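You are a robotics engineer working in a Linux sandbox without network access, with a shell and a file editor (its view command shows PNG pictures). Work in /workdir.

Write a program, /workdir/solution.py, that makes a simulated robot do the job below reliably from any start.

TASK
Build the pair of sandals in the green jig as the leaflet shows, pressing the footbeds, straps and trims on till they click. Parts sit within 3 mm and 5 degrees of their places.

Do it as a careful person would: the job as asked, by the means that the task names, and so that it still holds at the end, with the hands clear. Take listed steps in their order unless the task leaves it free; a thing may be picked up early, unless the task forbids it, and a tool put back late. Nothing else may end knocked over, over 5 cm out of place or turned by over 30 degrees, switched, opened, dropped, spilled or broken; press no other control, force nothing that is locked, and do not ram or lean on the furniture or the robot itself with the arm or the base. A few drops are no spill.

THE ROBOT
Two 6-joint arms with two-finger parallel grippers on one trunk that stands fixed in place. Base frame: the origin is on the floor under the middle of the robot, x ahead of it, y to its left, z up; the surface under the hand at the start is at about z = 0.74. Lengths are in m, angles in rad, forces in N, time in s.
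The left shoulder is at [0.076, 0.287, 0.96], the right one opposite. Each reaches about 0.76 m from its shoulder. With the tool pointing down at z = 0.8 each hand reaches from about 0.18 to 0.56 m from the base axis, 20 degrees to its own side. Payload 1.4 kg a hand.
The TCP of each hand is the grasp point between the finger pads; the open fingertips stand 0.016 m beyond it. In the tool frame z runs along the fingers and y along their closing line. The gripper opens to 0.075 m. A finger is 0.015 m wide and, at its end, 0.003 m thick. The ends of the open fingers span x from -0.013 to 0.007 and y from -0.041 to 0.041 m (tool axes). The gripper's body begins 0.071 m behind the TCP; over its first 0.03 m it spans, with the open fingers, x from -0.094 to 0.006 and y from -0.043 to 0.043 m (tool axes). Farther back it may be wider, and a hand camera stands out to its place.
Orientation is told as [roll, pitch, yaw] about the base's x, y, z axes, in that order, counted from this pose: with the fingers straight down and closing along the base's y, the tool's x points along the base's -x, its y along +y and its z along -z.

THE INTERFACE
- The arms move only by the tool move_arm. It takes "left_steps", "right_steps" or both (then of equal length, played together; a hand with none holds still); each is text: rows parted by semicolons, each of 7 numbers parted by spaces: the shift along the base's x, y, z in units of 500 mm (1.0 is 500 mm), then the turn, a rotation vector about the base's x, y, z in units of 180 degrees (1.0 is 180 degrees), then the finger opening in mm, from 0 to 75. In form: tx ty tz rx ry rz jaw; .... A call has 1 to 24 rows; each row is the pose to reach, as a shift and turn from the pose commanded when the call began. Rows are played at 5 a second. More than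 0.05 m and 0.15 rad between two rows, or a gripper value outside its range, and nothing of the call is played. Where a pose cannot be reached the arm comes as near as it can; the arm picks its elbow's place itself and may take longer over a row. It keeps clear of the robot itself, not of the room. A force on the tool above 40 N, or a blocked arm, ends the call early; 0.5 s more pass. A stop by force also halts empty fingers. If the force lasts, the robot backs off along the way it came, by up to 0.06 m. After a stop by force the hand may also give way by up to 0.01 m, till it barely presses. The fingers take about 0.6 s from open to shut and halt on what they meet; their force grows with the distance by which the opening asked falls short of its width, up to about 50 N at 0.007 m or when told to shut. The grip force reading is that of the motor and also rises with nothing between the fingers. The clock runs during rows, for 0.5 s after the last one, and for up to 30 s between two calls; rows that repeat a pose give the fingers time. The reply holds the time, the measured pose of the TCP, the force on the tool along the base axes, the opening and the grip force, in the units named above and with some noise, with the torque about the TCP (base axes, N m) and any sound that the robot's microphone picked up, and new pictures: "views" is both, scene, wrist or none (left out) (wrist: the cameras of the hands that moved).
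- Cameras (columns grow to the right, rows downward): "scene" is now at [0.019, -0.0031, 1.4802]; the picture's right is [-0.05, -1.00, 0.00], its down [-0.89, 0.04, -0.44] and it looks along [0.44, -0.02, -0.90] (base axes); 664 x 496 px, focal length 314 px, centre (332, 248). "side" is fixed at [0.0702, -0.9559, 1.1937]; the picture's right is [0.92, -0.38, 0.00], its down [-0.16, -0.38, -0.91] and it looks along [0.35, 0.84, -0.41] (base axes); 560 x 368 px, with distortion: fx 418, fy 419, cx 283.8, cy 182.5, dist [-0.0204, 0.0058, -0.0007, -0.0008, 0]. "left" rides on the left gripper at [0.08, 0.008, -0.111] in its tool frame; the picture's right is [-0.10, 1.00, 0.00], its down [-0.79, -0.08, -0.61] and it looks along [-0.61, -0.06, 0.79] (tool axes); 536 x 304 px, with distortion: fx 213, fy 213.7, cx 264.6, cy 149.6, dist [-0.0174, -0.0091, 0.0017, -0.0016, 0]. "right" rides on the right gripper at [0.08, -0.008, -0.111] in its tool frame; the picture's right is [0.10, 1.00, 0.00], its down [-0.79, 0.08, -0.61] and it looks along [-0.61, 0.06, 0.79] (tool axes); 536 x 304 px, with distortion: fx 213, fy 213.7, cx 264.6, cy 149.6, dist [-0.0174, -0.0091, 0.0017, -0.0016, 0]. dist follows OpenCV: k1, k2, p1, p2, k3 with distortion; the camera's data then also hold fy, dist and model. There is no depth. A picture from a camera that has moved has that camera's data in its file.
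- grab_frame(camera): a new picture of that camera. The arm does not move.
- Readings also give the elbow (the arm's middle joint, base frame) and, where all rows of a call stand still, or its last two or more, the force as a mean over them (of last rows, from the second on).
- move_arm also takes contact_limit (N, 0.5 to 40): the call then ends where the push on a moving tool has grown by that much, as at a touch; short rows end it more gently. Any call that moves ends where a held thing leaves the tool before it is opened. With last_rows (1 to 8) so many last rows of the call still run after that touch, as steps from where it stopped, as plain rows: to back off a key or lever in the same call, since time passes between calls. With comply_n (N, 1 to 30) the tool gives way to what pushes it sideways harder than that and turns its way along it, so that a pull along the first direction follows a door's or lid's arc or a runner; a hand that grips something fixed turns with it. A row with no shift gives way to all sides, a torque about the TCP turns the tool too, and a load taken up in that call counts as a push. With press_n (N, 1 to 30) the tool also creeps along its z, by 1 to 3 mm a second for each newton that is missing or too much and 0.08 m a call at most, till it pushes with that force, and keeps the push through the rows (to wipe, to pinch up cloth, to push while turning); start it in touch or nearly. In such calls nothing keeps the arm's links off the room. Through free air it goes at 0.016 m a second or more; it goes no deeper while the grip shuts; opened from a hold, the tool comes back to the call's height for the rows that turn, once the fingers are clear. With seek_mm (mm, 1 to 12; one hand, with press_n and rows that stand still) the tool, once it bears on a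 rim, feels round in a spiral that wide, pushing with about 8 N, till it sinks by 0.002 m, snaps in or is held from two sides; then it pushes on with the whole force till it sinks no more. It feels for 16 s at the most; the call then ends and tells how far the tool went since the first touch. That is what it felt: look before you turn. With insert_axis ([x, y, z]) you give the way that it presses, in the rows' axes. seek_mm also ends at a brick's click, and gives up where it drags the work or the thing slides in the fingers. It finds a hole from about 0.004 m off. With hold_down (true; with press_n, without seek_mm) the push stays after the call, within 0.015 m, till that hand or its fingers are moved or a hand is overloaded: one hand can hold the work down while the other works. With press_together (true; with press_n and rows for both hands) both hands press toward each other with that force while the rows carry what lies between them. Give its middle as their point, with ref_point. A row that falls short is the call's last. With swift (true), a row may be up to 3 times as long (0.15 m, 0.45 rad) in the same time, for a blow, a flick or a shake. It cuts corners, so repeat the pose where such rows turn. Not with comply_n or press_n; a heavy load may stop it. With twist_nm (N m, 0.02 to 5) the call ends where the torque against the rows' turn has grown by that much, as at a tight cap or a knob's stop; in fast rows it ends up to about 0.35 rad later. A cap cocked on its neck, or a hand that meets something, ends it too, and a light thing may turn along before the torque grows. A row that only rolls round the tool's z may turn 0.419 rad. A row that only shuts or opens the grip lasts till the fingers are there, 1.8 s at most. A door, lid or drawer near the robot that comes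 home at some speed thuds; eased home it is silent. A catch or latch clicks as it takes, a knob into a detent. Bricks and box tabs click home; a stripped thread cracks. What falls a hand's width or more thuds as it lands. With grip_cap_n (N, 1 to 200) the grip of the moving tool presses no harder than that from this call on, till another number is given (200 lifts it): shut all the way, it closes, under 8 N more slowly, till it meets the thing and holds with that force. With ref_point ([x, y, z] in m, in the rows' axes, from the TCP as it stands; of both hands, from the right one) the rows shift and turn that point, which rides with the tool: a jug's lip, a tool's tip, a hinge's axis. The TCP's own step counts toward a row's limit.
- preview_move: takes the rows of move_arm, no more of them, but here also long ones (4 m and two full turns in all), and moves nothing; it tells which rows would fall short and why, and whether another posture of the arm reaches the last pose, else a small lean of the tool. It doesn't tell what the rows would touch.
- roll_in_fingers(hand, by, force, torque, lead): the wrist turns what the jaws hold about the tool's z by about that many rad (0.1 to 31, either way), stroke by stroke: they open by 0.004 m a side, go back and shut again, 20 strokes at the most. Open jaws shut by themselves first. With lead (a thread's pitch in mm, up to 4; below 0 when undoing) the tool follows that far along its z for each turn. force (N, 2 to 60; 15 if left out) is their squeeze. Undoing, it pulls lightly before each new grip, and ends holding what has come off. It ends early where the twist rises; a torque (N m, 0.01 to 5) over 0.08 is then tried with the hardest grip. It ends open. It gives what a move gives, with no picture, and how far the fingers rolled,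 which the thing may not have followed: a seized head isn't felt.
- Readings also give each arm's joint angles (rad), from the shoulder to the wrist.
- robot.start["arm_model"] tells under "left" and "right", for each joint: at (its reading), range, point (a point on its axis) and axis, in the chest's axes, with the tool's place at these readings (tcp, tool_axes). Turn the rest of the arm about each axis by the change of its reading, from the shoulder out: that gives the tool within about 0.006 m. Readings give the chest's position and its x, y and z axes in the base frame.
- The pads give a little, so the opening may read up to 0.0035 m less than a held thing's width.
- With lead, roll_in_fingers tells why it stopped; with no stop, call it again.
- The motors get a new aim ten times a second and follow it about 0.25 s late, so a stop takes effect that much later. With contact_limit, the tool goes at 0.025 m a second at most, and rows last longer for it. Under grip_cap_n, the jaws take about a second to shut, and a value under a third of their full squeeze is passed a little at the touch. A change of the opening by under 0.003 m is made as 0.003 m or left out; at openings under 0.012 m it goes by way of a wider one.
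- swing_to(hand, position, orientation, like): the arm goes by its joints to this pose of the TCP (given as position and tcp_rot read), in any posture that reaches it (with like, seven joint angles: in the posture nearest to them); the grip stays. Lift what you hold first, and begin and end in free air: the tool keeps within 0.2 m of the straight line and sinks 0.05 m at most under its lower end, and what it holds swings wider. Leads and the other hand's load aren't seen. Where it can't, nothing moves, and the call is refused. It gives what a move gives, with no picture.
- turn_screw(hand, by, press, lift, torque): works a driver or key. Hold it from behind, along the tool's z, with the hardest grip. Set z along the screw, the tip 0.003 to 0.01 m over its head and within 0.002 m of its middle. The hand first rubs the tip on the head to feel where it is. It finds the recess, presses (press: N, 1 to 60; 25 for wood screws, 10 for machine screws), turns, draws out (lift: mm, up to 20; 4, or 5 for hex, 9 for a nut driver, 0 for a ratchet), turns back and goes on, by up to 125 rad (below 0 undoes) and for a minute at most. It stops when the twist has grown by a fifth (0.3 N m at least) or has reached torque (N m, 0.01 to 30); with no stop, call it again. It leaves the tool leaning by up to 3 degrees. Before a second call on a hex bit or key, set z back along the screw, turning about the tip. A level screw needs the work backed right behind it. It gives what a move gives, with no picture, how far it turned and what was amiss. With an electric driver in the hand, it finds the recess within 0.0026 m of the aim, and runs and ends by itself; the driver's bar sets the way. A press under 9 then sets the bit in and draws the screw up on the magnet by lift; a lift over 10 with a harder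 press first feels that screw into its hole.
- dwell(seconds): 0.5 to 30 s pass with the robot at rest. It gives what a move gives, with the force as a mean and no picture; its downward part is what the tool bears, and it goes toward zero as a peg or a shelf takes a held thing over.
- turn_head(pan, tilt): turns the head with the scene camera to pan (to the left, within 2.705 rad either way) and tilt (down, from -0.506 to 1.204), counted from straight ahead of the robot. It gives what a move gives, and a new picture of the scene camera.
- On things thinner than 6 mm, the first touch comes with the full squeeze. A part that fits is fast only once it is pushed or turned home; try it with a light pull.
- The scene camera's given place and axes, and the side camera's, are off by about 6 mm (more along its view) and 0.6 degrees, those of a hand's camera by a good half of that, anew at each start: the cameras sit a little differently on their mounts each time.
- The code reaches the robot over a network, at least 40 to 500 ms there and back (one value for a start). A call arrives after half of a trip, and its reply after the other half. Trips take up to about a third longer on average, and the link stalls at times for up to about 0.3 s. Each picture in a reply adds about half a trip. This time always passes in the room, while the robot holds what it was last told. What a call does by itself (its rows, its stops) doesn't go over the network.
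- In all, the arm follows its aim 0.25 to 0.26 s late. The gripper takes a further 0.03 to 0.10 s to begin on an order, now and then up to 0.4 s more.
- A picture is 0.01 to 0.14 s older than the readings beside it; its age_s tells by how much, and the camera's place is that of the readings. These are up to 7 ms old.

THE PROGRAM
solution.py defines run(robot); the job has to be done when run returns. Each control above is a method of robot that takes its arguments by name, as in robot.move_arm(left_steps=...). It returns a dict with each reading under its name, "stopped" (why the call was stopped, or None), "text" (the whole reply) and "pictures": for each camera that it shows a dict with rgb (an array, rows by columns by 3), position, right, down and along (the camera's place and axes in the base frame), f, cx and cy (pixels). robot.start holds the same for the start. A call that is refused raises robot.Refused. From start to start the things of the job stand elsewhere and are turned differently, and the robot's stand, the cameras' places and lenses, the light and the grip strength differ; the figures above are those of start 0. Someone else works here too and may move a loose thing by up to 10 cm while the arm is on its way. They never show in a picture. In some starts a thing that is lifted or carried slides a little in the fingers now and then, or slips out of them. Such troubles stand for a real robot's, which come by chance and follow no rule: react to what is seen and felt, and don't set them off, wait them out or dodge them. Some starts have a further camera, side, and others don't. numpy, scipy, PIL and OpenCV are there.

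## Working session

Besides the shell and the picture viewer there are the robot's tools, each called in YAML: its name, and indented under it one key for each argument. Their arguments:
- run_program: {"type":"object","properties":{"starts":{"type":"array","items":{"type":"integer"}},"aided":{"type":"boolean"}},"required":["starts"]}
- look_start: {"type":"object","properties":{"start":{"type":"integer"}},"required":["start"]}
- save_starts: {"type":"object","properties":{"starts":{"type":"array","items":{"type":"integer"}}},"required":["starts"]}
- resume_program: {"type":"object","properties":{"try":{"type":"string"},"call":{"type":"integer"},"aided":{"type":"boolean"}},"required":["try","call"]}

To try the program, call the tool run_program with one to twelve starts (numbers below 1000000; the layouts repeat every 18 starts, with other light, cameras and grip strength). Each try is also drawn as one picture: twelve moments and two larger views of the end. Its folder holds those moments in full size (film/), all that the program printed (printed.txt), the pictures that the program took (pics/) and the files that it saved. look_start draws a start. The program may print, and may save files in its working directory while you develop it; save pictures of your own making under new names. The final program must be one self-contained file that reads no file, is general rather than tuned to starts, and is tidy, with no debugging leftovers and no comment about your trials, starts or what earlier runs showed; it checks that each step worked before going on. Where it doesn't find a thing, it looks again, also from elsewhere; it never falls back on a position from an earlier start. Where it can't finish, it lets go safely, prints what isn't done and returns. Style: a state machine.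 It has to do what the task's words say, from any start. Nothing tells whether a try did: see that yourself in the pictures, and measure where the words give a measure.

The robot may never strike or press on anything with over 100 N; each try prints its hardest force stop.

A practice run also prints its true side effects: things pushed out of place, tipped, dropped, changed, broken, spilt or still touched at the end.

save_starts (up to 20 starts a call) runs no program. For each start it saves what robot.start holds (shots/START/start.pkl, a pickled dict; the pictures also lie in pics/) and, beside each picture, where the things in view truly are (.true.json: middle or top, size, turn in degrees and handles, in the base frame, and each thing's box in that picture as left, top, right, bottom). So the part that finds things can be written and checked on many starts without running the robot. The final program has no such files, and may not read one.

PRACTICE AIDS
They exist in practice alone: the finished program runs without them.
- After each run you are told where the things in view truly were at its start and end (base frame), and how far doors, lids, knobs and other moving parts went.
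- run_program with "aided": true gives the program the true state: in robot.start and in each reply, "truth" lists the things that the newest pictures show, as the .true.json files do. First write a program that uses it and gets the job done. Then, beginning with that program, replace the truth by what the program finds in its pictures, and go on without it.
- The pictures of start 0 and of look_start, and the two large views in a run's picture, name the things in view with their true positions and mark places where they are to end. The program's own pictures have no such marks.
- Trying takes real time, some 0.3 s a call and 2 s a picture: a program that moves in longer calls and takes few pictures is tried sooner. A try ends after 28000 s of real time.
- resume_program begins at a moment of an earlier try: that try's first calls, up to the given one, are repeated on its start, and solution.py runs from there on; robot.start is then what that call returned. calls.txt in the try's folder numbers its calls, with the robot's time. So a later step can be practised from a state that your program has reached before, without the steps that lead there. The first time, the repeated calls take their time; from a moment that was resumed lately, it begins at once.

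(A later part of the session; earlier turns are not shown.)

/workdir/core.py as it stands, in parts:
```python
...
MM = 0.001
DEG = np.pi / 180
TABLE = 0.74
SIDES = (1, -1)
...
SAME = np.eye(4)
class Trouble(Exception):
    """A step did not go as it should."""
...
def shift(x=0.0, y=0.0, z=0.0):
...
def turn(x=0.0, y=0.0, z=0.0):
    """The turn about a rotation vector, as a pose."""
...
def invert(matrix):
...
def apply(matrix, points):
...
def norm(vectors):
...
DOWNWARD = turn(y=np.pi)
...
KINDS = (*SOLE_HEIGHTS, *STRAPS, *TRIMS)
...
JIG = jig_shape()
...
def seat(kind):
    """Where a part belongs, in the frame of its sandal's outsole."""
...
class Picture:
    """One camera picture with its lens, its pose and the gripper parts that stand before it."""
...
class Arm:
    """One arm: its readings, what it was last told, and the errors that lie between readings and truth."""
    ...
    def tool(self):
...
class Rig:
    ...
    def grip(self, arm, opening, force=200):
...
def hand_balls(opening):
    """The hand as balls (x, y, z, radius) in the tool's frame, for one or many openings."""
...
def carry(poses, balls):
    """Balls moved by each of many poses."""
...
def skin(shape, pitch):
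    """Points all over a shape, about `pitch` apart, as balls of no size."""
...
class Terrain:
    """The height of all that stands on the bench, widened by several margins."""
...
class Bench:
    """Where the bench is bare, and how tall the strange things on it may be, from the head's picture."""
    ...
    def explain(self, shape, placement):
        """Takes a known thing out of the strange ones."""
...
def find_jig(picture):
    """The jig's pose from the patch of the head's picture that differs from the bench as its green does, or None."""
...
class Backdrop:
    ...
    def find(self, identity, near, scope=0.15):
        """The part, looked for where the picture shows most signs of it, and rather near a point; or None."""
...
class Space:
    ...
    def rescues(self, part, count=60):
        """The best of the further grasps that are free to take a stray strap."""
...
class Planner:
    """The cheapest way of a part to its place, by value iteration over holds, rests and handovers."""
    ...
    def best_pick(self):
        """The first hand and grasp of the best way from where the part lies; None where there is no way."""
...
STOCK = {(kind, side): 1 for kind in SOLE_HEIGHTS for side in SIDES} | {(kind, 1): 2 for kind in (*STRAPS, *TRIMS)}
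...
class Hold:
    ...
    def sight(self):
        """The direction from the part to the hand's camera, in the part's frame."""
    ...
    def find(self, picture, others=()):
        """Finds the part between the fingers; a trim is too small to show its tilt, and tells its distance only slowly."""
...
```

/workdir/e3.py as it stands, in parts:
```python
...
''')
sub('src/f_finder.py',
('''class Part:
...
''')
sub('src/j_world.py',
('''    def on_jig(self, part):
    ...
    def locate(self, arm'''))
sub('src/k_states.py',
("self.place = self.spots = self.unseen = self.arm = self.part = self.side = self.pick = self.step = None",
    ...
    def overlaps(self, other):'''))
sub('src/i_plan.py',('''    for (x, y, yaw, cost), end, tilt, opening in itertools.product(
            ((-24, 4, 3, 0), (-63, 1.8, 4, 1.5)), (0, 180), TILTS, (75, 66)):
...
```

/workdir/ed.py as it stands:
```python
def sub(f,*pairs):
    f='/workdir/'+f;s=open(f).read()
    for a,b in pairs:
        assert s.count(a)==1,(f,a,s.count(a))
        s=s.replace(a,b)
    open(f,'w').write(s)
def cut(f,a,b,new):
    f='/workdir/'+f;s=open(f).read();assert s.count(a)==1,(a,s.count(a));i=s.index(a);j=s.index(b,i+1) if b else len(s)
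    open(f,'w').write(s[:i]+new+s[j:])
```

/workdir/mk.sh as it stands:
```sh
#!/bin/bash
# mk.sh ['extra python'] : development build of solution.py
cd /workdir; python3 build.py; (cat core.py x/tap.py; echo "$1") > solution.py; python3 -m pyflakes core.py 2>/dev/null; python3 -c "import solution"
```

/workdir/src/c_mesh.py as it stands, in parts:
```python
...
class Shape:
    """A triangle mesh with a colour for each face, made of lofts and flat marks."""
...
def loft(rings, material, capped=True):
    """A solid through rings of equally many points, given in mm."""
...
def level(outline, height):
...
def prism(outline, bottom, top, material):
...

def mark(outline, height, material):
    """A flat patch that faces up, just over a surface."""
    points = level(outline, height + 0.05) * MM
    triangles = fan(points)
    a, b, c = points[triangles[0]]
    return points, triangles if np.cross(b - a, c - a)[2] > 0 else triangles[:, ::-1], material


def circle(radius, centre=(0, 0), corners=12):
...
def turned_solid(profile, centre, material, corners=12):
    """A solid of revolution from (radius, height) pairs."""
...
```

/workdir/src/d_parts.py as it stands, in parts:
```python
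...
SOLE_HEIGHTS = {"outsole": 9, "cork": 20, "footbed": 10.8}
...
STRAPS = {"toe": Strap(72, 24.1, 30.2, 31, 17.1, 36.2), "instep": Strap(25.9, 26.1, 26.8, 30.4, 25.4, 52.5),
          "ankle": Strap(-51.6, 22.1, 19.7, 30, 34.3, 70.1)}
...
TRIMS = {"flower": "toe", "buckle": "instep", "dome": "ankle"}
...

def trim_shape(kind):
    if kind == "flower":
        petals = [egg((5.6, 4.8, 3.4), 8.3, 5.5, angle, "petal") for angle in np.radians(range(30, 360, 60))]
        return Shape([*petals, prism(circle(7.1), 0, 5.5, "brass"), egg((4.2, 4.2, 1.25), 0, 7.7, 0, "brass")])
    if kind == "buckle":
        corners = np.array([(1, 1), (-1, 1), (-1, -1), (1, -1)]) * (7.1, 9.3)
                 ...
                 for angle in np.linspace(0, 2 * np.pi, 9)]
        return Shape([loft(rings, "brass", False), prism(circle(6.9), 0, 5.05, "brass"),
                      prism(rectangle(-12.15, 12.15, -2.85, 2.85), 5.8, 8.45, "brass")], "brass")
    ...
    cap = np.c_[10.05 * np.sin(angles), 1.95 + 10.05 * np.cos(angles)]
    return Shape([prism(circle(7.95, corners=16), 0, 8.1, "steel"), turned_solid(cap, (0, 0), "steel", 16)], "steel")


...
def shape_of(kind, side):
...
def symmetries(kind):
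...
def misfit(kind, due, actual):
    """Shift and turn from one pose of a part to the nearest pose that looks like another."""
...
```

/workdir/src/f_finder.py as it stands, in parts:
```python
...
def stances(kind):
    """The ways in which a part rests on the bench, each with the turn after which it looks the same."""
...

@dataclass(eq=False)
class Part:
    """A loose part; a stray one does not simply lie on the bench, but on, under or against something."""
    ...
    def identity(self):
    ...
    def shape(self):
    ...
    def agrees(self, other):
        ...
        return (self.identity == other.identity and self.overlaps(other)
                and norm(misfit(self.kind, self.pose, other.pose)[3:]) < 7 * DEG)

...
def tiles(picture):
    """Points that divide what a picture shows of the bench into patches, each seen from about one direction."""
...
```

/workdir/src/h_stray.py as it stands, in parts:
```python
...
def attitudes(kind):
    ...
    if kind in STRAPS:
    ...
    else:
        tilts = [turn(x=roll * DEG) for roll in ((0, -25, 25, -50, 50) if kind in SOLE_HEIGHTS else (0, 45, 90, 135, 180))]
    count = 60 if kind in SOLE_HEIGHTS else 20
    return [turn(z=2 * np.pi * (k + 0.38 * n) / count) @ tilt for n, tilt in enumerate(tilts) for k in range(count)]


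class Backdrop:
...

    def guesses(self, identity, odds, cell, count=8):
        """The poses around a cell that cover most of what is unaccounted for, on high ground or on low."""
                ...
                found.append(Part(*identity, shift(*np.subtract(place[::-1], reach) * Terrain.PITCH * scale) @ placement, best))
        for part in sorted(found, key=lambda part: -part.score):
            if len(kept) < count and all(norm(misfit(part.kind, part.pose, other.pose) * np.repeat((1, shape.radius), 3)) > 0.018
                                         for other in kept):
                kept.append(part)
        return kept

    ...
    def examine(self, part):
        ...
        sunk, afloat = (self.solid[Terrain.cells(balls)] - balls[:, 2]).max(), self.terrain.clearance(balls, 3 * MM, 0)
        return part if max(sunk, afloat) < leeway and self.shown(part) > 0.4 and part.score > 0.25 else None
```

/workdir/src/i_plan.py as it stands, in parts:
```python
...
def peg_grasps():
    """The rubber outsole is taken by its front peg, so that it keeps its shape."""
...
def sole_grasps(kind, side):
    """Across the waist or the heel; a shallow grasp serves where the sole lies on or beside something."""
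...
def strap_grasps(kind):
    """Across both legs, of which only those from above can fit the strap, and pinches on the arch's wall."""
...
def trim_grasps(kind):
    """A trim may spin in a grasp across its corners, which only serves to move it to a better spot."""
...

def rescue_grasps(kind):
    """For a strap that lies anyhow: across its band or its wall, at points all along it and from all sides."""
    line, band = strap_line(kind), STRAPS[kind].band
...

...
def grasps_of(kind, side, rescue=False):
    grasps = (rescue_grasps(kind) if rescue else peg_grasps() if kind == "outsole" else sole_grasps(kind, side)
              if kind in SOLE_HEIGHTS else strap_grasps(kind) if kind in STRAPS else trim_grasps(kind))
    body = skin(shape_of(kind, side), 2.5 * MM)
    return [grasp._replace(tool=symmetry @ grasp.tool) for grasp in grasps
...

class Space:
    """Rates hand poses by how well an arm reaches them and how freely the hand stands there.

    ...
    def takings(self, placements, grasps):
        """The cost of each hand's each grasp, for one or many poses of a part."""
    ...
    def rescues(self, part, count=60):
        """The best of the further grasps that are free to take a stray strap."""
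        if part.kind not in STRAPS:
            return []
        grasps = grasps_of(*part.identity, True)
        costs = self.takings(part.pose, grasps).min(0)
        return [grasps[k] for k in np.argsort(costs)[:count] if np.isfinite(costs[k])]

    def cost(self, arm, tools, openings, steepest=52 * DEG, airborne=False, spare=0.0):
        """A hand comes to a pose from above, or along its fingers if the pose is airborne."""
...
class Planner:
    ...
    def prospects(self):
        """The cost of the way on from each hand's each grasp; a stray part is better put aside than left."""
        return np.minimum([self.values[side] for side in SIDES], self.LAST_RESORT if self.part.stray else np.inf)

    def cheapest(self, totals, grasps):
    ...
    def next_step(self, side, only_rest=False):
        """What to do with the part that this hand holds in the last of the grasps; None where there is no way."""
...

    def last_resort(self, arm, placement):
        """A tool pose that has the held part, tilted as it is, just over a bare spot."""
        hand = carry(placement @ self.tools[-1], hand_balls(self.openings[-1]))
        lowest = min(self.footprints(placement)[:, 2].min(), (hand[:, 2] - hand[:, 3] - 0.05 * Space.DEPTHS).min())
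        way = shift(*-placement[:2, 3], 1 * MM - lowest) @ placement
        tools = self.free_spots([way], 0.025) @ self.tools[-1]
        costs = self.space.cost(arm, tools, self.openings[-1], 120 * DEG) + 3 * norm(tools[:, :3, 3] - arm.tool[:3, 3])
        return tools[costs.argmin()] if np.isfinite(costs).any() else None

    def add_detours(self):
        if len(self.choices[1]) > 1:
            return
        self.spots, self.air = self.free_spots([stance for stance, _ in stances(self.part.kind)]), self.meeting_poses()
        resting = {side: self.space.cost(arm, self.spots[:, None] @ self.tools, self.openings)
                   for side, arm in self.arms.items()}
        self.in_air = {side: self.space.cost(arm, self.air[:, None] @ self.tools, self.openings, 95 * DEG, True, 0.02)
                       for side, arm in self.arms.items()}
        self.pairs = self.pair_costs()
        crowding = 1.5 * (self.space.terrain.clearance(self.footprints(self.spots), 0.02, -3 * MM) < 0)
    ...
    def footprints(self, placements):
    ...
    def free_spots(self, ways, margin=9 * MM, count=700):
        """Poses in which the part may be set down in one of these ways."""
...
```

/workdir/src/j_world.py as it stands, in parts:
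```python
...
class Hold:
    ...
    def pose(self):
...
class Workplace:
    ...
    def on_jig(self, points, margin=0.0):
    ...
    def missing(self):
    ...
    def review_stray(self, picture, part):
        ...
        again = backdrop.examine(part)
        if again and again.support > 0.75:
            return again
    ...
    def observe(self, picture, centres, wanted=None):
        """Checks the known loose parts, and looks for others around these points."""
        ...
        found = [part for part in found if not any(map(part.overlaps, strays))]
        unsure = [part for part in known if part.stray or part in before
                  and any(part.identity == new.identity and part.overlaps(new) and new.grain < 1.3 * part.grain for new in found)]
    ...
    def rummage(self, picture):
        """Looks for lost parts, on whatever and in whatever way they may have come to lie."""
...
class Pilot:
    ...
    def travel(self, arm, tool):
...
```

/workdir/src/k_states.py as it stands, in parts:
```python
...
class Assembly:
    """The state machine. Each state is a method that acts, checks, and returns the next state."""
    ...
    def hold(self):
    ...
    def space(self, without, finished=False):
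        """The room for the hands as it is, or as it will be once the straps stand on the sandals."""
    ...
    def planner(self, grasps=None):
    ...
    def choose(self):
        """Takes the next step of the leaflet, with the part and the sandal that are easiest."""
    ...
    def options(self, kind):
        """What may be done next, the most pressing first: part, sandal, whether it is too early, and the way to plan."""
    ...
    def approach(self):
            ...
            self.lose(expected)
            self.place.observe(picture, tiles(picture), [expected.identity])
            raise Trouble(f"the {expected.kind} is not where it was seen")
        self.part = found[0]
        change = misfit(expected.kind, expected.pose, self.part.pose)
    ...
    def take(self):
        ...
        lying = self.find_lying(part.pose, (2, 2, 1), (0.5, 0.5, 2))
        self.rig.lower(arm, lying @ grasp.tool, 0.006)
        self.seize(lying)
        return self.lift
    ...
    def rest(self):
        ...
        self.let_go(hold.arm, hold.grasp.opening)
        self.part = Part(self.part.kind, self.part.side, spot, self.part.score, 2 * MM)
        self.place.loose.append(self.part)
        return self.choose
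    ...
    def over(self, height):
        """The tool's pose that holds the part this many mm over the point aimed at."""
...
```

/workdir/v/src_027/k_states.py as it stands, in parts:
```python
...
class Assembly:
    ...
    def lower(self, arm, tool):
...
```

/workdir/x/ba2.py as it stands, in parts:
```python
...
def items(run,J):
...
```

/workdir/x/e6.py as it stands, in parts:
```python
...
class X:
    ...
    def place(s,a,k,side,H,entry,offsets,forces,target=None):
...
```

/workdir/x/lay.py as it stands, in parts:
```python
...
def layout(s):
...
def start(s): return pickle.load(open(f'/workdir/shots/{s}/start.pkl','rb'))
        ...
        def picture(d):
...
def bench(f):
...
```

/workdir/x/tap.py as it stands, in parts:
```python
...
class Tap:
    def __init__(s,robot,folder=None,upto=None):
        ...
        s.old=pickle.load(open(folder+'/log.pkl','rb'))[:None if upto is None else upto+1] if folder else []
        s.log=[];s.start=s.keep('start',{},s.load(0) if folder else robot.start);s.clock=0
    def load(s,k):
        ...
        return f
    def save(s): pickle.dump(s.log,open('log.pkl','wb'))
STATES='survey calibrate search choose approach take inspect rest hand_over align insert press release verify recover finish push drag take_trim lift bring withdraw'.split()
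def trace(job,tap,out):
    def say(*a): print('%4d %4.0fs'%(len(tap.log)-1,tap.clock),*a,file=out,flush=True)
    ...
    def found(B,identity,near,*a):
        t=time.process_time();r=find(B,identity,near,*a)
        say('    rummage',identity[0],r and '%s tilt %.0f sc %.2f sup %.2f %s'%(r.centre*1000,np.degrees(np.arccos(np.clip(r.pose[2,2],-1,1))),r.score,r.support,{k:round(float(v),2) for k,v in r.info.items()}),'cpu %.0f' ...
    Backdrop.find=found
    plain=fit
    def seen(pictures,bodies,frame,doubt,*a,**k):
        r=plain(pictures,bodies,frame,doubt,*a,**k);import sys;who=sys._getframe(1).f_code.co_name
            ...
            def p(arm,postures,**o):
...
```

```bash
cd /workdir; cp -r src v/src_before_tumbles; cat > v/e1.py <<'EOF'
from ed import *
sub('src/c_mesh.py',('''def mark(outline, height, material):
    """A flat patch that faces up, just over a surface."""
    points = level(outline, height + 0.05) * MM
''','''def mark(outline, height, material, facing=1):
    """A flat patch just off a surface that faces up (1) or down (-1)."""
    points = level(outline, height + 0.05 * facing) * MM
'''),('np.cross(b - a, c - a)[2] > 0','np.cross(b - a, c - a)[2] * facing > 0'))
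sub('src/d_parts.py',('''def trim_shape(kind):
''','''def trim_shape(kind):
    socket = mark(circle(2.8), 0, "hole", -1)
'''),('return Shape([*petals, prism(','return Shape([socket, *petals, prism('),
('return Shape([loft(rings, "brass", False)','return Shape([socket, loft(rings, "brass", False)'),
('''    return Shape([prism(circle(7.95, corners=16), 0, 8.1, "steel"), turned_solid(cap, (0, 0), "steel", 16)], "steel")''',
'''    return Shape([socket, prism(circle(7.95, corners=16), 0, 8.1, "steel"), turned_solid(cap, (0, 0), "steel", 16)], "steel")'''))
sub('src/f_finder.py',('''@dataclass(eq=False)
class Part''','''def tumbles(kind):
    """The further ways in which a trim may rest once it has fallen: upside down, and a dome on its side."""
    for way in [turn(x=np.pi)] + [turn(y=side * np.pi / 2) for side in SIDES if kind == "dome"]:
        points = apply(way, shape_of(kind, 1).points)
        yield shift(*-(points.min(0) + points.max(0))[:2] / 2, -points[:, 2].min()) @ way


def leaning(kind, ups):
    """By what angle a part is off its nearest stance, with each of these directions of its frame pointing up."""
    due = np.array([(stance @ symmetry)[2, :3] for stance, _ in stances(kind) for symmetry in symmetries(kind)])
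    return np.arccos(np.clip(ups @ due.T, -1, 1)).min(-1)


@dataclass(eq=False)
class Part'''),('''other.pose)[3:]) < 7 * DEG)''','''other.pose)[3:]) < (25 if self.kind in TRIMS else 7) * DEG)'''))
sub('src/i_plan.py',('''def rescue_grasps(kind):
    """For a strap''','''def righting_grasps(kind):
    """For a trim that has tumbled over."""
    for way, grasp in itertools.product(tumbles(kind), trim_grasps(kind)):
        if not grasp.fitting_cost:
            yield grasp._replace(tool=invert(way) @ shift(z=-0.5 * MM) @ grasp.tool, fitting_cost=np.inf)


def rescue_grasps(kind):
    """For a strap'''),
('''    grasps = (rescue_grasps(kind) if rescue else peg_grasps() if kind == "outsole" else sole_grasps(kind, side)
              if kind in SOLE_HEIGHTS else strap_grasps(kind) if kind in STRAPS else trim_grasps(kind))
''','''    if rescue:
        grasps = rescue_grasps(kind) if kind in STRAPS else righting_grasps(kind)
    elif kind in SOLE_HEIGHTS:
        grasps = peg_grasps() if kind == "outsole" else sole_grasps(kind, side)
    else:
        grasps = strap_grasps(kind) if kind in STRAPS else trim_grasps(kind)
'''),
('''take a stray strap."""
        if part.kind not in STRAPS:
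            return []
        grasps = grasps_of(*part.identity, True)
        costs = self.takings(part.pose, grasps).min(0)
''','''take a stray strap or trim."""
        if part.kind in SOLE_HEIGHTS:
            return []
        grasps = grasps_of(*part.identity, True)
        costs = self.takings(part.pose, grasps).min(0) + awkwardness(part.kind, np.array([grasp.tool for grasp in grasps]))
'''),
('''class Space:
''','''def awkwardness(kind, tools):
    """What speaks against grasps in which a hand from above can't bring the part near to one of its stances."""
    return 10 * np.maximum(leaning(kind, -tools[:, :3, 2]) - 45 * DEG, 0)


class Space:
'''),
('''        return np.minimum([self.values[side] for side in SIDES], self.LAST_RESORT if self.part.stray else np.inf)
''','''        worst = self.LAST_RESORT + awkwardness(self.part.kind, self.tools) if self.part.stray else np.inf
        return np.minimum([self.values[side] for side in SIDES], worst)
'''))
cut('src/i_plan.py','    def last_resort(','    def add_detours','''    def last_resort(self, arm, placement):
        """A tool pose that has the held part just over a bare spot, and as near to a stance as the hand can turn it."""
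        grasp, kind = self.grasps[-1], self.part.kind
        ways = np.array([placement, *(turn(y=tilt * DEG) @ DOWNWARD @ invert(grasp.tool) for tilt in range(-56, 57, 4))])
        ways = ways[np.argsort(leaning(kind, ways[:, 2, :3]))]
        hand = carry(ways @ grasp.tool, hand_balls(grasp.opening))
        lowest = np.c_[self.footprints(ways)[..., 2], hand[..., 2] - hand[..., 3] - 0.05 * Space.DEPTHS].min(1)
        ways[:, :3, 3] -= np.c_[ways[:, :2, 3], lowest - 1 * MM]
        for some in (ways[:4], ways):
            spots = self.free_spots(some, 0.025, 3000)
            tools, drops = spots @ grasp.tool, self.footprints(spots)[..., 2].min(1) - TABLE
            costs = self.space.cost(arm, tools, grasp.opening, 120 * DEG) + 3 * norm(tools[:, :3, 3] - arm.tool[:3, 3])
            costs += 10 * leaning(kind, spots[:, 2, :3]) + drops / 0.01
            if np.isfinite(costs).any():
                return tools[costs.argmin()]
        return None

''')
sub('src/h_stray.py',('''    else:
        tilts = [turn(x=roll * DEG) for roll in ((0, -25, 25, -50, 50) if kind in SOLE_HEIGHTS else (0, 45, 90, 135, 180))]
''','''    elif kind in TRIMS:
        tilts = [SAME, *tumbles(kind)][:3]
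    else:
        tilts = [turn(x=roll * DEG) for roll in (0, -25, 25, -50, 50)]
'''),
('''    def guesses(self, identity, odds, cell, count=8):''','''    def guesses(self, identity, odds, cell):'''),
('''        for part in sorted(found, key=lambda part: -part.score):
            if len(kept) < count and all(norm(misfit(part.kind, part.pose, other.pose) * np.repeat((1, shape.radius), 3)) > 0.018
                                         for other in kept):
''','''        count, units = 24 if identity[0] in TRIMS else 8, np.repeat((1, shape.radius), 3) / min(0.018, 0.45 * shape.radius)
        for part in sorted(found, key=lambda part: -part.score):
            if len(kept) < count and all(norm(misfit(part.kind, part.pose, other.pose) * units) > 1 for other in kept):
'''))
sub('src/j_world.py',('''        if again and again.support > 0.75:''','''        if again and again.support > 0.75 and part.kind not in TRIMS:'''),
('''        unsure = [part''','''        for part in found:
            part.stray = part.kind in TRIMS and part.identity in self.lost and not any(map(part.overlaps, before))
        unsure = [part'''))
sub('src/k_states.py',('''            self.place.observe(picture, tiles(picture), [expected.identity])
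''','''            self.place.observe(picture, tiles(picture), [expected.identity])
            self.place.rummage(picture)
'''),
('''        self.part = Part(self.part.kind, self.part.side, spot, self.part.score, 2 * MM)
''','''        self.part = Part(*self.part.identity, spot, self.part.score, 2 * MM, stray=hold.spent and hold.kind in TRIMS)
        self.setbacks += hold.spent
'''))
EOF
python3 v/e1.py 2>&1 || PYTHONPATH=. python3 v/e1.py
cat >> x/tap.py <<'EOF'
TRIMTEST=0
def trimtest(job,tap):
    rng=np.random.default_rng(int(abs(tap.start['left_position'][0]+tap.start['right_position'][1]*7)*1e5));options=job.options;S=dict(n=0,kind=rng.choice(list(TRIMS)),bad=0)
    job.options=lambda kind:(o for o in options(S['kind']) if o[0].kind==S['kind'])
    def bring():
        h=job.hold;arm=h.arm;ts=[t for e in tap.log[-3:] for t in e['o'].get('truth') or [] if norm(np.array(t['centre'])-h.pose[:3,3])<.035]
        job.say('CYCLE',S['n'],h.kind,'setbacks',job.setbacks,'true tilt',ts[-1]['tilt'] if ts else None);S['n']+=1;job.setbacks=0;job.taboos=[]
        if S['n']>TRIMTEST: return job.finish
        J=job.place.jig;space=job.space([]);jig=rng.random()<.3
        tools=np.array([shift(*(apply(J,(rng.uniform(-.14,.05),rng.uniform(-.13,.13),0))[:2] if jig else (rng.uniform(.3,.45),arm.side*rng.uniform(0,.4))),rng.uniform(.79,.86))@turn(z=rng.uniform(-2,2))@turn(y=rng.uniform(-1.1,1.1)*(rng.random()<.8))@DOWNWARD for _ in range(300)])
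        ok=np.isfinite(space.cost(arm,tools,.04,80*DEG,spare=.01));flip=np.array([(t@h.relative)[2,2] for t in tools])
        if not jig: ok&=np.array([not job.place.on_jig(t[:3,3],-.01) for t in tools])
        idx=np.flatnonzero(ok)[:6];job.travel(arm,tools[idx[flip[idx].argmin()]])
        job.rig.grip(arm,arm.opening+.016);job.rig.grip(arm,0);raise Trouble('test drop of the %s at %s'%(h.kind,h.pose[:3,3]*1000))
    job.bring=bring;choose=job.choose
    def pick():
        if not any(p.stray for p in job.place.loose) and not job.place.missing() and job.setbacks==0 : S['kind']=rng.choice(list(TRIMS))
        return choose()
    def bring2():
        if S['n']%2==1 and not S.get('swap'):
            h=job.hold;S['swap']=1
        return bring()
    rest=job.rest
    def cycle():
        if S['n'] and S['n']%3==0 and S.get('done')!=S['n']:
            h=job.hold;ts=[t for e in tap.log[-3:] for t in e['o'].get('truth') or [] if norm(np.array(t['centre'])-h.pose[:3,3])<.035]
            job.say('CYCLE',S['n'],h.kind,'setbacks',job.setbacks,'true tilt',ts[-1]['tilt'] if ts else None);job.setbacks=0
            S['done']=S['n'];k=list(TRIMS);S['kind']=k[(k.index(h.kind)+1)%3];job.step=job.planner().next_step(h.arm.side,True);job.place.lost={}
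            return job.rest if job.step and S['n']<TRIMTEST else job.finish
        return bring()
    job.bring=cycle
_run=run
def run(robot):
    if not TRIMTEST: return _run(robot)
    tap=Tap(robot,*REPLAY);job=Assembly(tap);trace(job,tap,open('trace.txt','w'));trimtest(job,tap)
    try: job.run()
    finally: tap.save()
EOF
./mk.sh "TRIMTEST=9"; cd x; OMP_NUM_THREADS=1 python3 - <<'EOF'
from lay import *
for k in TRIMS:
    t=time.time();g=grasps_of(k,1,True);print(k,len(g),len(grasps_of(k,1)),time.time()-t)
EOF
```

```text
flower 132 264 0.040300607681274414
buckle 88 176 0.06686806678771973
dome 792 264 0.029366731643676758
```

```bash
cd /workdir; python3 - <<'EOF'
from ed import *
sub('x/tap.py',('''        t=time.process_time();r=find(B,identity,near,*a)
''','''        t=time.process_time();r=find(B,identity,near,*a)
        d={k:v for k,v in B.picture.__dict__.items() if k!='rgb'};d['blocked']=np.packbits(d['blocked'])
        names={id(shape_of(*i)):i for i in STOCK}|{id(shape_of(k,-1)):(k,-1) for k in KINDS}|{id(JIG):'jig'}
        tap.finds.append(dict(call=len(tap.log)-1,P=d,known=[(names[id(s)],T) for s,T in B.known],free=np.packbits(job.place.bench.free),identity=identity,near=near,scope=a,jig=job.place.jig,result=r and r.pose))
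'''),('''        s.log=[];s.start''','''        s.log=[];s.finds=[];s.start'''),("""    def save(s): pickle.dump(s.log,open('log.pkl','wb'))""","""    def save(s): pickle.dump(s.log,open('log.pkl','wb'));pickle.dump(s.finds,open('finds.pkl','wb'))"""))
cut('x/tap.py','    job.bring=bring;choose=job.choose','    def cycle','')
EOF
./mk.sh "TRIMTEST=9"; cd x; OMP_NUM_THREADS=1 python3 - <<'EOF'
from lay import *
import types
s=start(0);arms={sd:Arm(sd,s) for sd in SIDES};P=Picture(s['pictures']['scene']);J=find_jig(P);B=Bench(P);B.explain(JIG,J)
loose=layout(0)
for p in loose:B.explain(*p.body)
T=Terrain(B.ground,[(JIG,J)]+[p.body for p in loose if p.kind in TRIMS])
for k in TRIMS:
  for way in list(tumbles(k))[:2]:
    t=time.time();p=Part(k,1,shift(.35,.25,TABLE)@turn(z=1)@way,stray=True);S=Space(arms,T);goal=J@shift(y=.058)@seat(k)
    pl=Planner(S,B,p,goal,grasps_of(k,1)+S.rescues(p));pick=pl.best_pick();tool=p.pose@pick.grasp.tool
    pl=Planner(S,B,p,goal,grasps_of(k,1)+[pick.grasp._replace(cost=np.inf)]);st=pl.next_step(pick.arm.side,True);r=pl.last_resort(pick.arm,p.pose);q=r@invert(pick.grasp.tool)
    print(k,'take tilt %.0f'%np.degrees(np.arccos(-tool[2,2])),st and st.action,'put tilt %.0f'%np.degrees(np.arccos(-r[2,2])),'left %.0f'%np.degrees(np.arccos(q[2,2])),'drop %.1f'%((apply(q,p.shape.points)[:,2].min()-TABLE)*1000),r[:3,3],time.time()-t)
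EOF
```

```text
flower take tilt 30 None put tilt 44 left 106 drop -5.5 [0.4 0.2 0.8] 2.970320463180542Traceback (most recent call last):
  File "<stdin>", line 10, in <module>
AttributeError: 'NoneType' object has no attribute 'grasp'
```

```bash
cd /workdir; python3 - <<'EOF'
from ed import *
sub('src/i_plan.py',('invert(way) @ shift(z=-0.5 * MM) @ grasp.tool','invert(way) @ grasp.tool'),
('''        lowest = np.c_[self.footprints(ways)[..., 2], hand[..., 2] - hand[..., 3] - 0.05 * Space.DEPTHS].min(1)
''','''        body = skin(self.part.shape, self.part.shape.radius / 8)
        lowest = np.c_[carry(ways, body)[..., 2], hand[..., 2] - hand[..., 3] - 0.05 * Space.DEPTHS].min(1)
'''),('self.footprints(spots)[..., 2].min(1) - TABLE','carry(spots, body)[..., 2].min(1) - TABLE'))
EOF
./mk.sh "TRIMTEST=9"; cd x; cat > t1.py <<'EOF'
from lay import *
import types
s=start(0);arms={sd:Arm(sd,s) for sd in SIDES};P=Picture(s['pictures']['scene']);J=find_jig(P);B=Bench(P);B.explain(JIG,J)
loose=layout(0)
for p in loose:B.explain(*p.body)
T=Terrain(B.ground,[(JIG,J)]+[p.body for p in loose if p.kind in TRIMS])
print(J[:3,3],[p.centre for p in loose if p.kind in TRIMS])
for k in TRIMS:
 for yaw in (0,1,2):
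  for way in list(tumbles(k))[:2]:
    t=time.time();p=Part(k,1,shift(.38,.33,TABLE)@turn(z=yaw)@way,stray=True);S=Space(arms,T);goal=J@shift(y=.058)@seat(k)
    pl=Planner(S,B,p,goal,grasps_of(k,1)+S.rescues(p));pick=pl.best_pick()
    if not pick: print(k,'none');continue
    tool=p.pose@pick.grasp.tool
    pl=Planner(S,B,p,goal,grasps_of(k,1)+[pick.grasp._replace(cost=np.inf)]);st=pl.next_step(pick.arm.side,True);r=pl.last_resort(pick.arm,p.pose);q=r@invert(pick.grasp.tool)
    print(k,'take tilt %.0f'%np.degrees(np.arccos(-tool[2,2])),st and st.action,'put tilt %.0f'%np.degrees(np.arccos(-r[2,2])),'left %.0f'%np.degrees(np.arccos(q[2,2])),'drop %.1f'%((apply(q,p.shape.points)[:,2].min()-TABLE)*1000),r[:3,3]*1000,'%.1f'%(time.time()-t))
EOF
OMP_NUM_THREADS=1 python3 t1.py
```

```text
[ 0.4 -0.   0.7] [array([0.3, 0.1, 0.7]), array([ 0.2, -0.1,  0.7]), array([ 0.2, -0.1,  0.7]), array([ 0.2, -0.2,  0.7]), array([ 0.3, -0.1,  0.7])]
flower take tilt 44 None put tilt 44 left 92 drop 6.1 [279.6 306.3 769.3] 3.1
flower take tilt 44 None put tilt 44 left 92 drop 6.1 [279.6 306.3 769.3] 3.3
flower take tilt 44 None put tilt 44 left 92 drop 6.1 [279.6 306.3 769.3] 3.5
buckle take tilt 44 None put tilt 44 left 92 drop 3.9 [280.1 306.4 769.3] 2.2
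buckle take tilt 38 None put tilt 48 left 94 drop 1.0 [355.6 157.9 763.6] 2.3
buckle take tilt 37 None put tilt 44 left 99 drop 5.7 [396.8 231.3 769.3] 2.2
dome take tilt 45 None put tilt 48 left 87 drop 20.4 [258.8 231.3 776.3] 3.3
dome take tilt 30 None put tilt 44 left 16 drop 1.0 [352.9 178.6 757.6] 3.5
dome take tilt 45 None put tilt 48 left 87 drop 20.4 [258.8 231.3 776.3] 3.6
dome take tilt 38 None put tilt 44 left 8 drop 1.0 [352.7 179.7 756.9] 3.5
dome take tilt 45 None put tilt 48 left 87 drop 20.4 [258.8 231.3 776.3] 3.4
dome take tilt 45 None put tilt 40 left 5 drop 4.6 [260.4 235.1 762.2] 3.5
```

```bash
cd /workdir; python3 - <<'EOF'
from ed import *
sub('src/i_plan.py',('range(-56, 57, 4)','range(-60, 61, 4)'),('costs += 10 * leaning(kind, spots','costs += 20 * leaning(kind, spots'),('(ways[:4], ways)','(ways[:5], ways)'))
sub('src/h_stray.py',('''        return part if max(sunk''','''        sight = self.eye - part.centre
        part.pose = shift(*sight / sight[2] * (max(sunk, 0) - max(afloat, 0))) @ part.pose
        return part if max(sunk'''))
sub('src/k_states.py',('''        self.rig.lower(arm, lying @ grasp.tool, 0.006)
''','''        self.rig.lower(arm, shift(z=-1 * MM * (part.kind in TRIMS)) @ lying @ grasp.tool, 0.006)
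'''))
EOF
./mk.sh "TRIMTEST=9"; cd x; OMP_NUM_THREADS=1 python3 t1.py
```

```text
[ 0.4 -0.   0.7] [array([0.3, 0.1, 0.7]), array([ 0.2, -0.1,  0.7]), array([ 0.2, -0.1,  0.7]), array([ 0.2, -0.2,  0.7]), array([ 0.3, -0.1,  0.7])]
flower take tilt 44 None put tilt 60 left 76 drop 37.8 [359.  221.5 796.7] 3.1
flower take tilt 44 None put tilt 60 left 76 drop 37.8 [359.  221.5 796.7] 3.5
flower take tilt 44 None put tilt 60 left 76 drop 37.8 [359.  221.5 796.7] 3.1
buckle take tilt 44 None put tilt 60 left 76 drop 36.0 [359.1 221.9 796.7] 2.2
buckle take tilt 38 None put tilt 60 left 82 drop 28.2 [366.  182.6 787.7] 2.0
buckle take tilt 37 None put tilt 60 left 83 drop 37.1 [359.1 221.7 796.7] 2.1
dome take tilt 45 None put tilt 60 left 75 drop 41.8 [357.5 216.9 796.7] 3.4
dome take tilt 30 None put tilt 60 left nan drop 35.4 [365.9 182.7 787.7] 3.3
dome take tilt 45 None put tilt 60 left 75 drop 41.9 [357.5 216.9 796.7] 3.3
dome take tilt 38 None put tilt 52 left 0 drop 13.2 [358.3 182.  766.9] 3.6
dome take tilt 45 None put tilt 60 left 75 drop 41.9 [357.5 216.9 796.7] 3.5
dome take tilt 45 None put tilt 44 left 1 drop 12.9 [267.4 308.7 769.3] 3.4/workdir/x/t1.py:16: RuntimeWarning: invalid value encountered in arccos
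  print(k,'take tilt %.0f'%np.degrees(np.arccos(-tool[2,2])),st and st.action,'put tilt %.0f'%np.degrees(np.arccos(-r[2,2])),'left %.0f'%np.degrees(np.arccos(q[2,2])),'drop %.1f'%((apply(q,p.shape.points)[:,2].min()-TABLE)*1000),r[:3,3]*1000,'%.1f'%(time.time()-t))
```

```bash
cd /workdir; python3 - <<'EOF'
from ed import *
cut('src/i_plan.py','    def last_resort(','    def add_detours','''    def last_resort(self, arm, placement):
        """A tool pose that has the held part just over a bare spot, and as near to a stance as the hand can turn it."""
        grasp, body = self.grasps[-1], skin(self.part.shape, self.part.shape.radius / 8)

        def upset(poses):
            drops = carry(poses, body)[..., 2].min(1) - poses[:, 2, 3].min() // TABLE * TABLE
            return 20 * leaning(self.part.kind, poses[:, 2, :3]) + (drops / 0.012) ** 2

        ways = np.array([placement, *(turn(y=tilt * DEG) @ DOWNWARD @ invert(grasp.tool) for tilt in range(-60, 61, 4))])
        hand = carry(ways @ grasp.tool, hand_balls(grasp.opening))
        lowest = np.c_[carry(ways, body)[..., 2], hand[..., 2] - hand[..., 3] - 0.05 * Space.DEPTHS].min(1)
        ways[:, :3, 3] -= np.c_[ways[:, :2, 3], lowest - 1 * MM]
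        upsets = 20 * leaning(self.part.kind, ways[:, 2, :3]) + (carry(ways, body)[..., 2].min(1) / 0.012) ** 2
        for way in ways[np.argsort(upsets)]:
            tools = self.free_spots([way], 0.025) @ grasp.tool
            costs = self.space.cost(arm, tools, grasp.opening, 120 * DEG) + 3 * norm(tools[:, :3, 3] - arm.tool[:3, 3])
            if np.isfinite(costs).any():
                return tools[costs.argmin()]
        return None

''')
cut('src/i_plan.py','''
        def upset(''','        ways = np.array([placement','')
EOF
sed -n '/def last_resort/,/def add_detours/p' src/i_plan.py; ./mk.sh "TRIMTEST=9"; cd x; OMP_NUM_THREADS=1 python3 t1.py 2>/dev/null
```

```text
    def last_resort(self, arm, placement):
        """A tool pose that has the held part just over a bare spot, and as near to a stance as the hand can turn it."""
        grasp, body = self.grasps[-1], skin(self.part.shape, self.part.shape.radius / 8)
        ways = np.array([placement, *(turn(y=tilt * DEG) @ DOWNWARD @ invert(grasp.tool) for tilt in range(-60, 61, 4))])
        hand = carry(ways @ grasp.tool, hand_balls(grasp.opening))
        lowest = np.c_[carry(ways, body)[..., 2], hand[..., 2] - hand[..., 3] - 0.05 * Space.DEPTHS].min(1)
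        ways[:, :3, 3] -= np.c_[ways[:, :2, 3], lowest - 1 * MM]
        upsets = 20 * leaning(self.part.kind, ways[:, 2, :3]) + (carry(ways, body)[..., 2].min(1) / 0.012) ** 2
        for way in ways[np.argsort(upsets)]:
            tools = self.free_spots([way], 0.025) @ grasp.tool
            costs = self.space.cost(arm, tools, grasp.opening, 120 * DEG) + 3 * norm(tools[:, :3, 3] - arm.tool[:3, 3])
            if np.isfinite(costs).any():
                return tools[costs.argmin()]
        return None

    def add_detours(self):
[ 0.4 -0.   0.7] [array([0.3, 0.1, 0.7]), array([ 0.2, -0.1,  0.7]), array([ 0.2, -0.1,  0.7]), array([ 0.2, -0.2,  0.7]), array([ 0.3, -0.1,  0.7])]
flower take tilt 44 None put tilt 48 left 88 drop 14.1 [267.1 308.5 776.3] 3.3
flower take tilt 44 None put tilt 48 left 88 drop 14.1 [267.1 308.5 776.3] 3.0
flower take tilt 44 None put tilt 48 left 88 drop 14.1 [267.1 308.5 776.3] 2.9
buckle take tilt 44 None put tilt 48 left 88 drop 12.0 [267.5 308.8 776.3] 2.2
buckle take tilt 38 None put tilt 52 left 90 drop 5.2 [337.  186.1 766.9] 2.1
buckle take tilt 37 None put tilt 48 left 95 drop 13.6 [267.2 308.6 776.3] 2.1
dome take tilt 45 None put tilt 44 left 91 drop 13.0 [258.6 230.8 769.3] 3.5
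dome take tilt 30 None put tilt 52 left 8 drop 12.4 [337.1 185.5 766.9] 3.3
dome take tilt 45 None put tilt 44 left 91 drop 13.0 [258.6 230.8 769.3] 3.3
dome take tilt 38 None put tilt 52 left 0 drop 13.2 [337.  186.6 766.9] 3.3
dome take tilt 45 None put tilt 44 left 91 drop 13.0 [258.6 230.8 769.3] 3.2
dome take tilt 45 None put tilt 44 left 1 drop 12.9 [260.8 236.1 769.3] 3.3
```

```bash
cd /workdir; python3 - <<'EOF'
from ed import *
sub('src/i_plan.py',('''        upsets = 20 * leaning(self.part.kind, ways[:, 2, :3]) + (carry(ways, body)[..., 2].min(1) / 0.012) ** 2
        for way in ways[np.argsort(upsets)]:
''','''        askew, drops = leaning(self.part.kind, ways[:, 2, :3]), carry(ways, body)[..., 2].min(1)
        for way in ways[np.argsort(askew ** 2 + (drops / 0.045) ** 2)]:
'''))
EOF
./mk.sh "TRIMTEST=9"; cd x; OMP_NUM_THREADS=1 python3 t1.py 2>/dev/null
```

```text
[ 0.4 -0.   0.7] [array([0.3, 0.1, 0.7]), array([ 0.2, -0.1,  0.7]), array([ 0.2, -0.1,  0.7]), array([ 0.2, -0.2,  0.7]), array([ 0.3, -0.1,  0.7])]
flower take tilt 44 None put tilt 52 left 84 drop 22.0 [267.6 308.8 783.3] 3.0
flower take tilt 44 None put tilt 52 left 84 drop 22.0 [267.6 308.8 783.3] 2.9
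flower take tilt 44 None put tilt 52 left 84 drop 22.0 [267.6 308.8 783.3] 2.9
buckle take tilt 44 None put tilt 56 left 80 drop 28.0 [261.3 237.2 790. ] 2.0
buckle take tilt 38 None put tilt 56 left 86 drop 16.7 [337.  186.6 777.3] 1.9
buckle take tilt 37 None put tilt 56 left 87 drop 29.3 [261.2 237.  790. ] 1.9
dome take tilt 45 None put tilt 52 left 83 drop 27.6 [259.  231.8 783.3] 3.2
dome take tilt 30 None put tilt 48 left 12 drop 1.0 [337.3 184.6 756.6] 3.1
dome take tilt 45 None put tilt 52 left 83 drop 27.7 [259.  231.8 783.3] 3.1
dome take tilt 38 None put tilt 48 left 4 drop 1.7 [337.1 185.7 756.5] 3.4
dome take tilt 45 None put tilt 52 left 83 drop 27.7 [259.  231.8 783.3] 3.4
dome take tilt 45 None put tilt 40 left 5 drop 4.6 [260.4 235.1 762.2] 3.5
```

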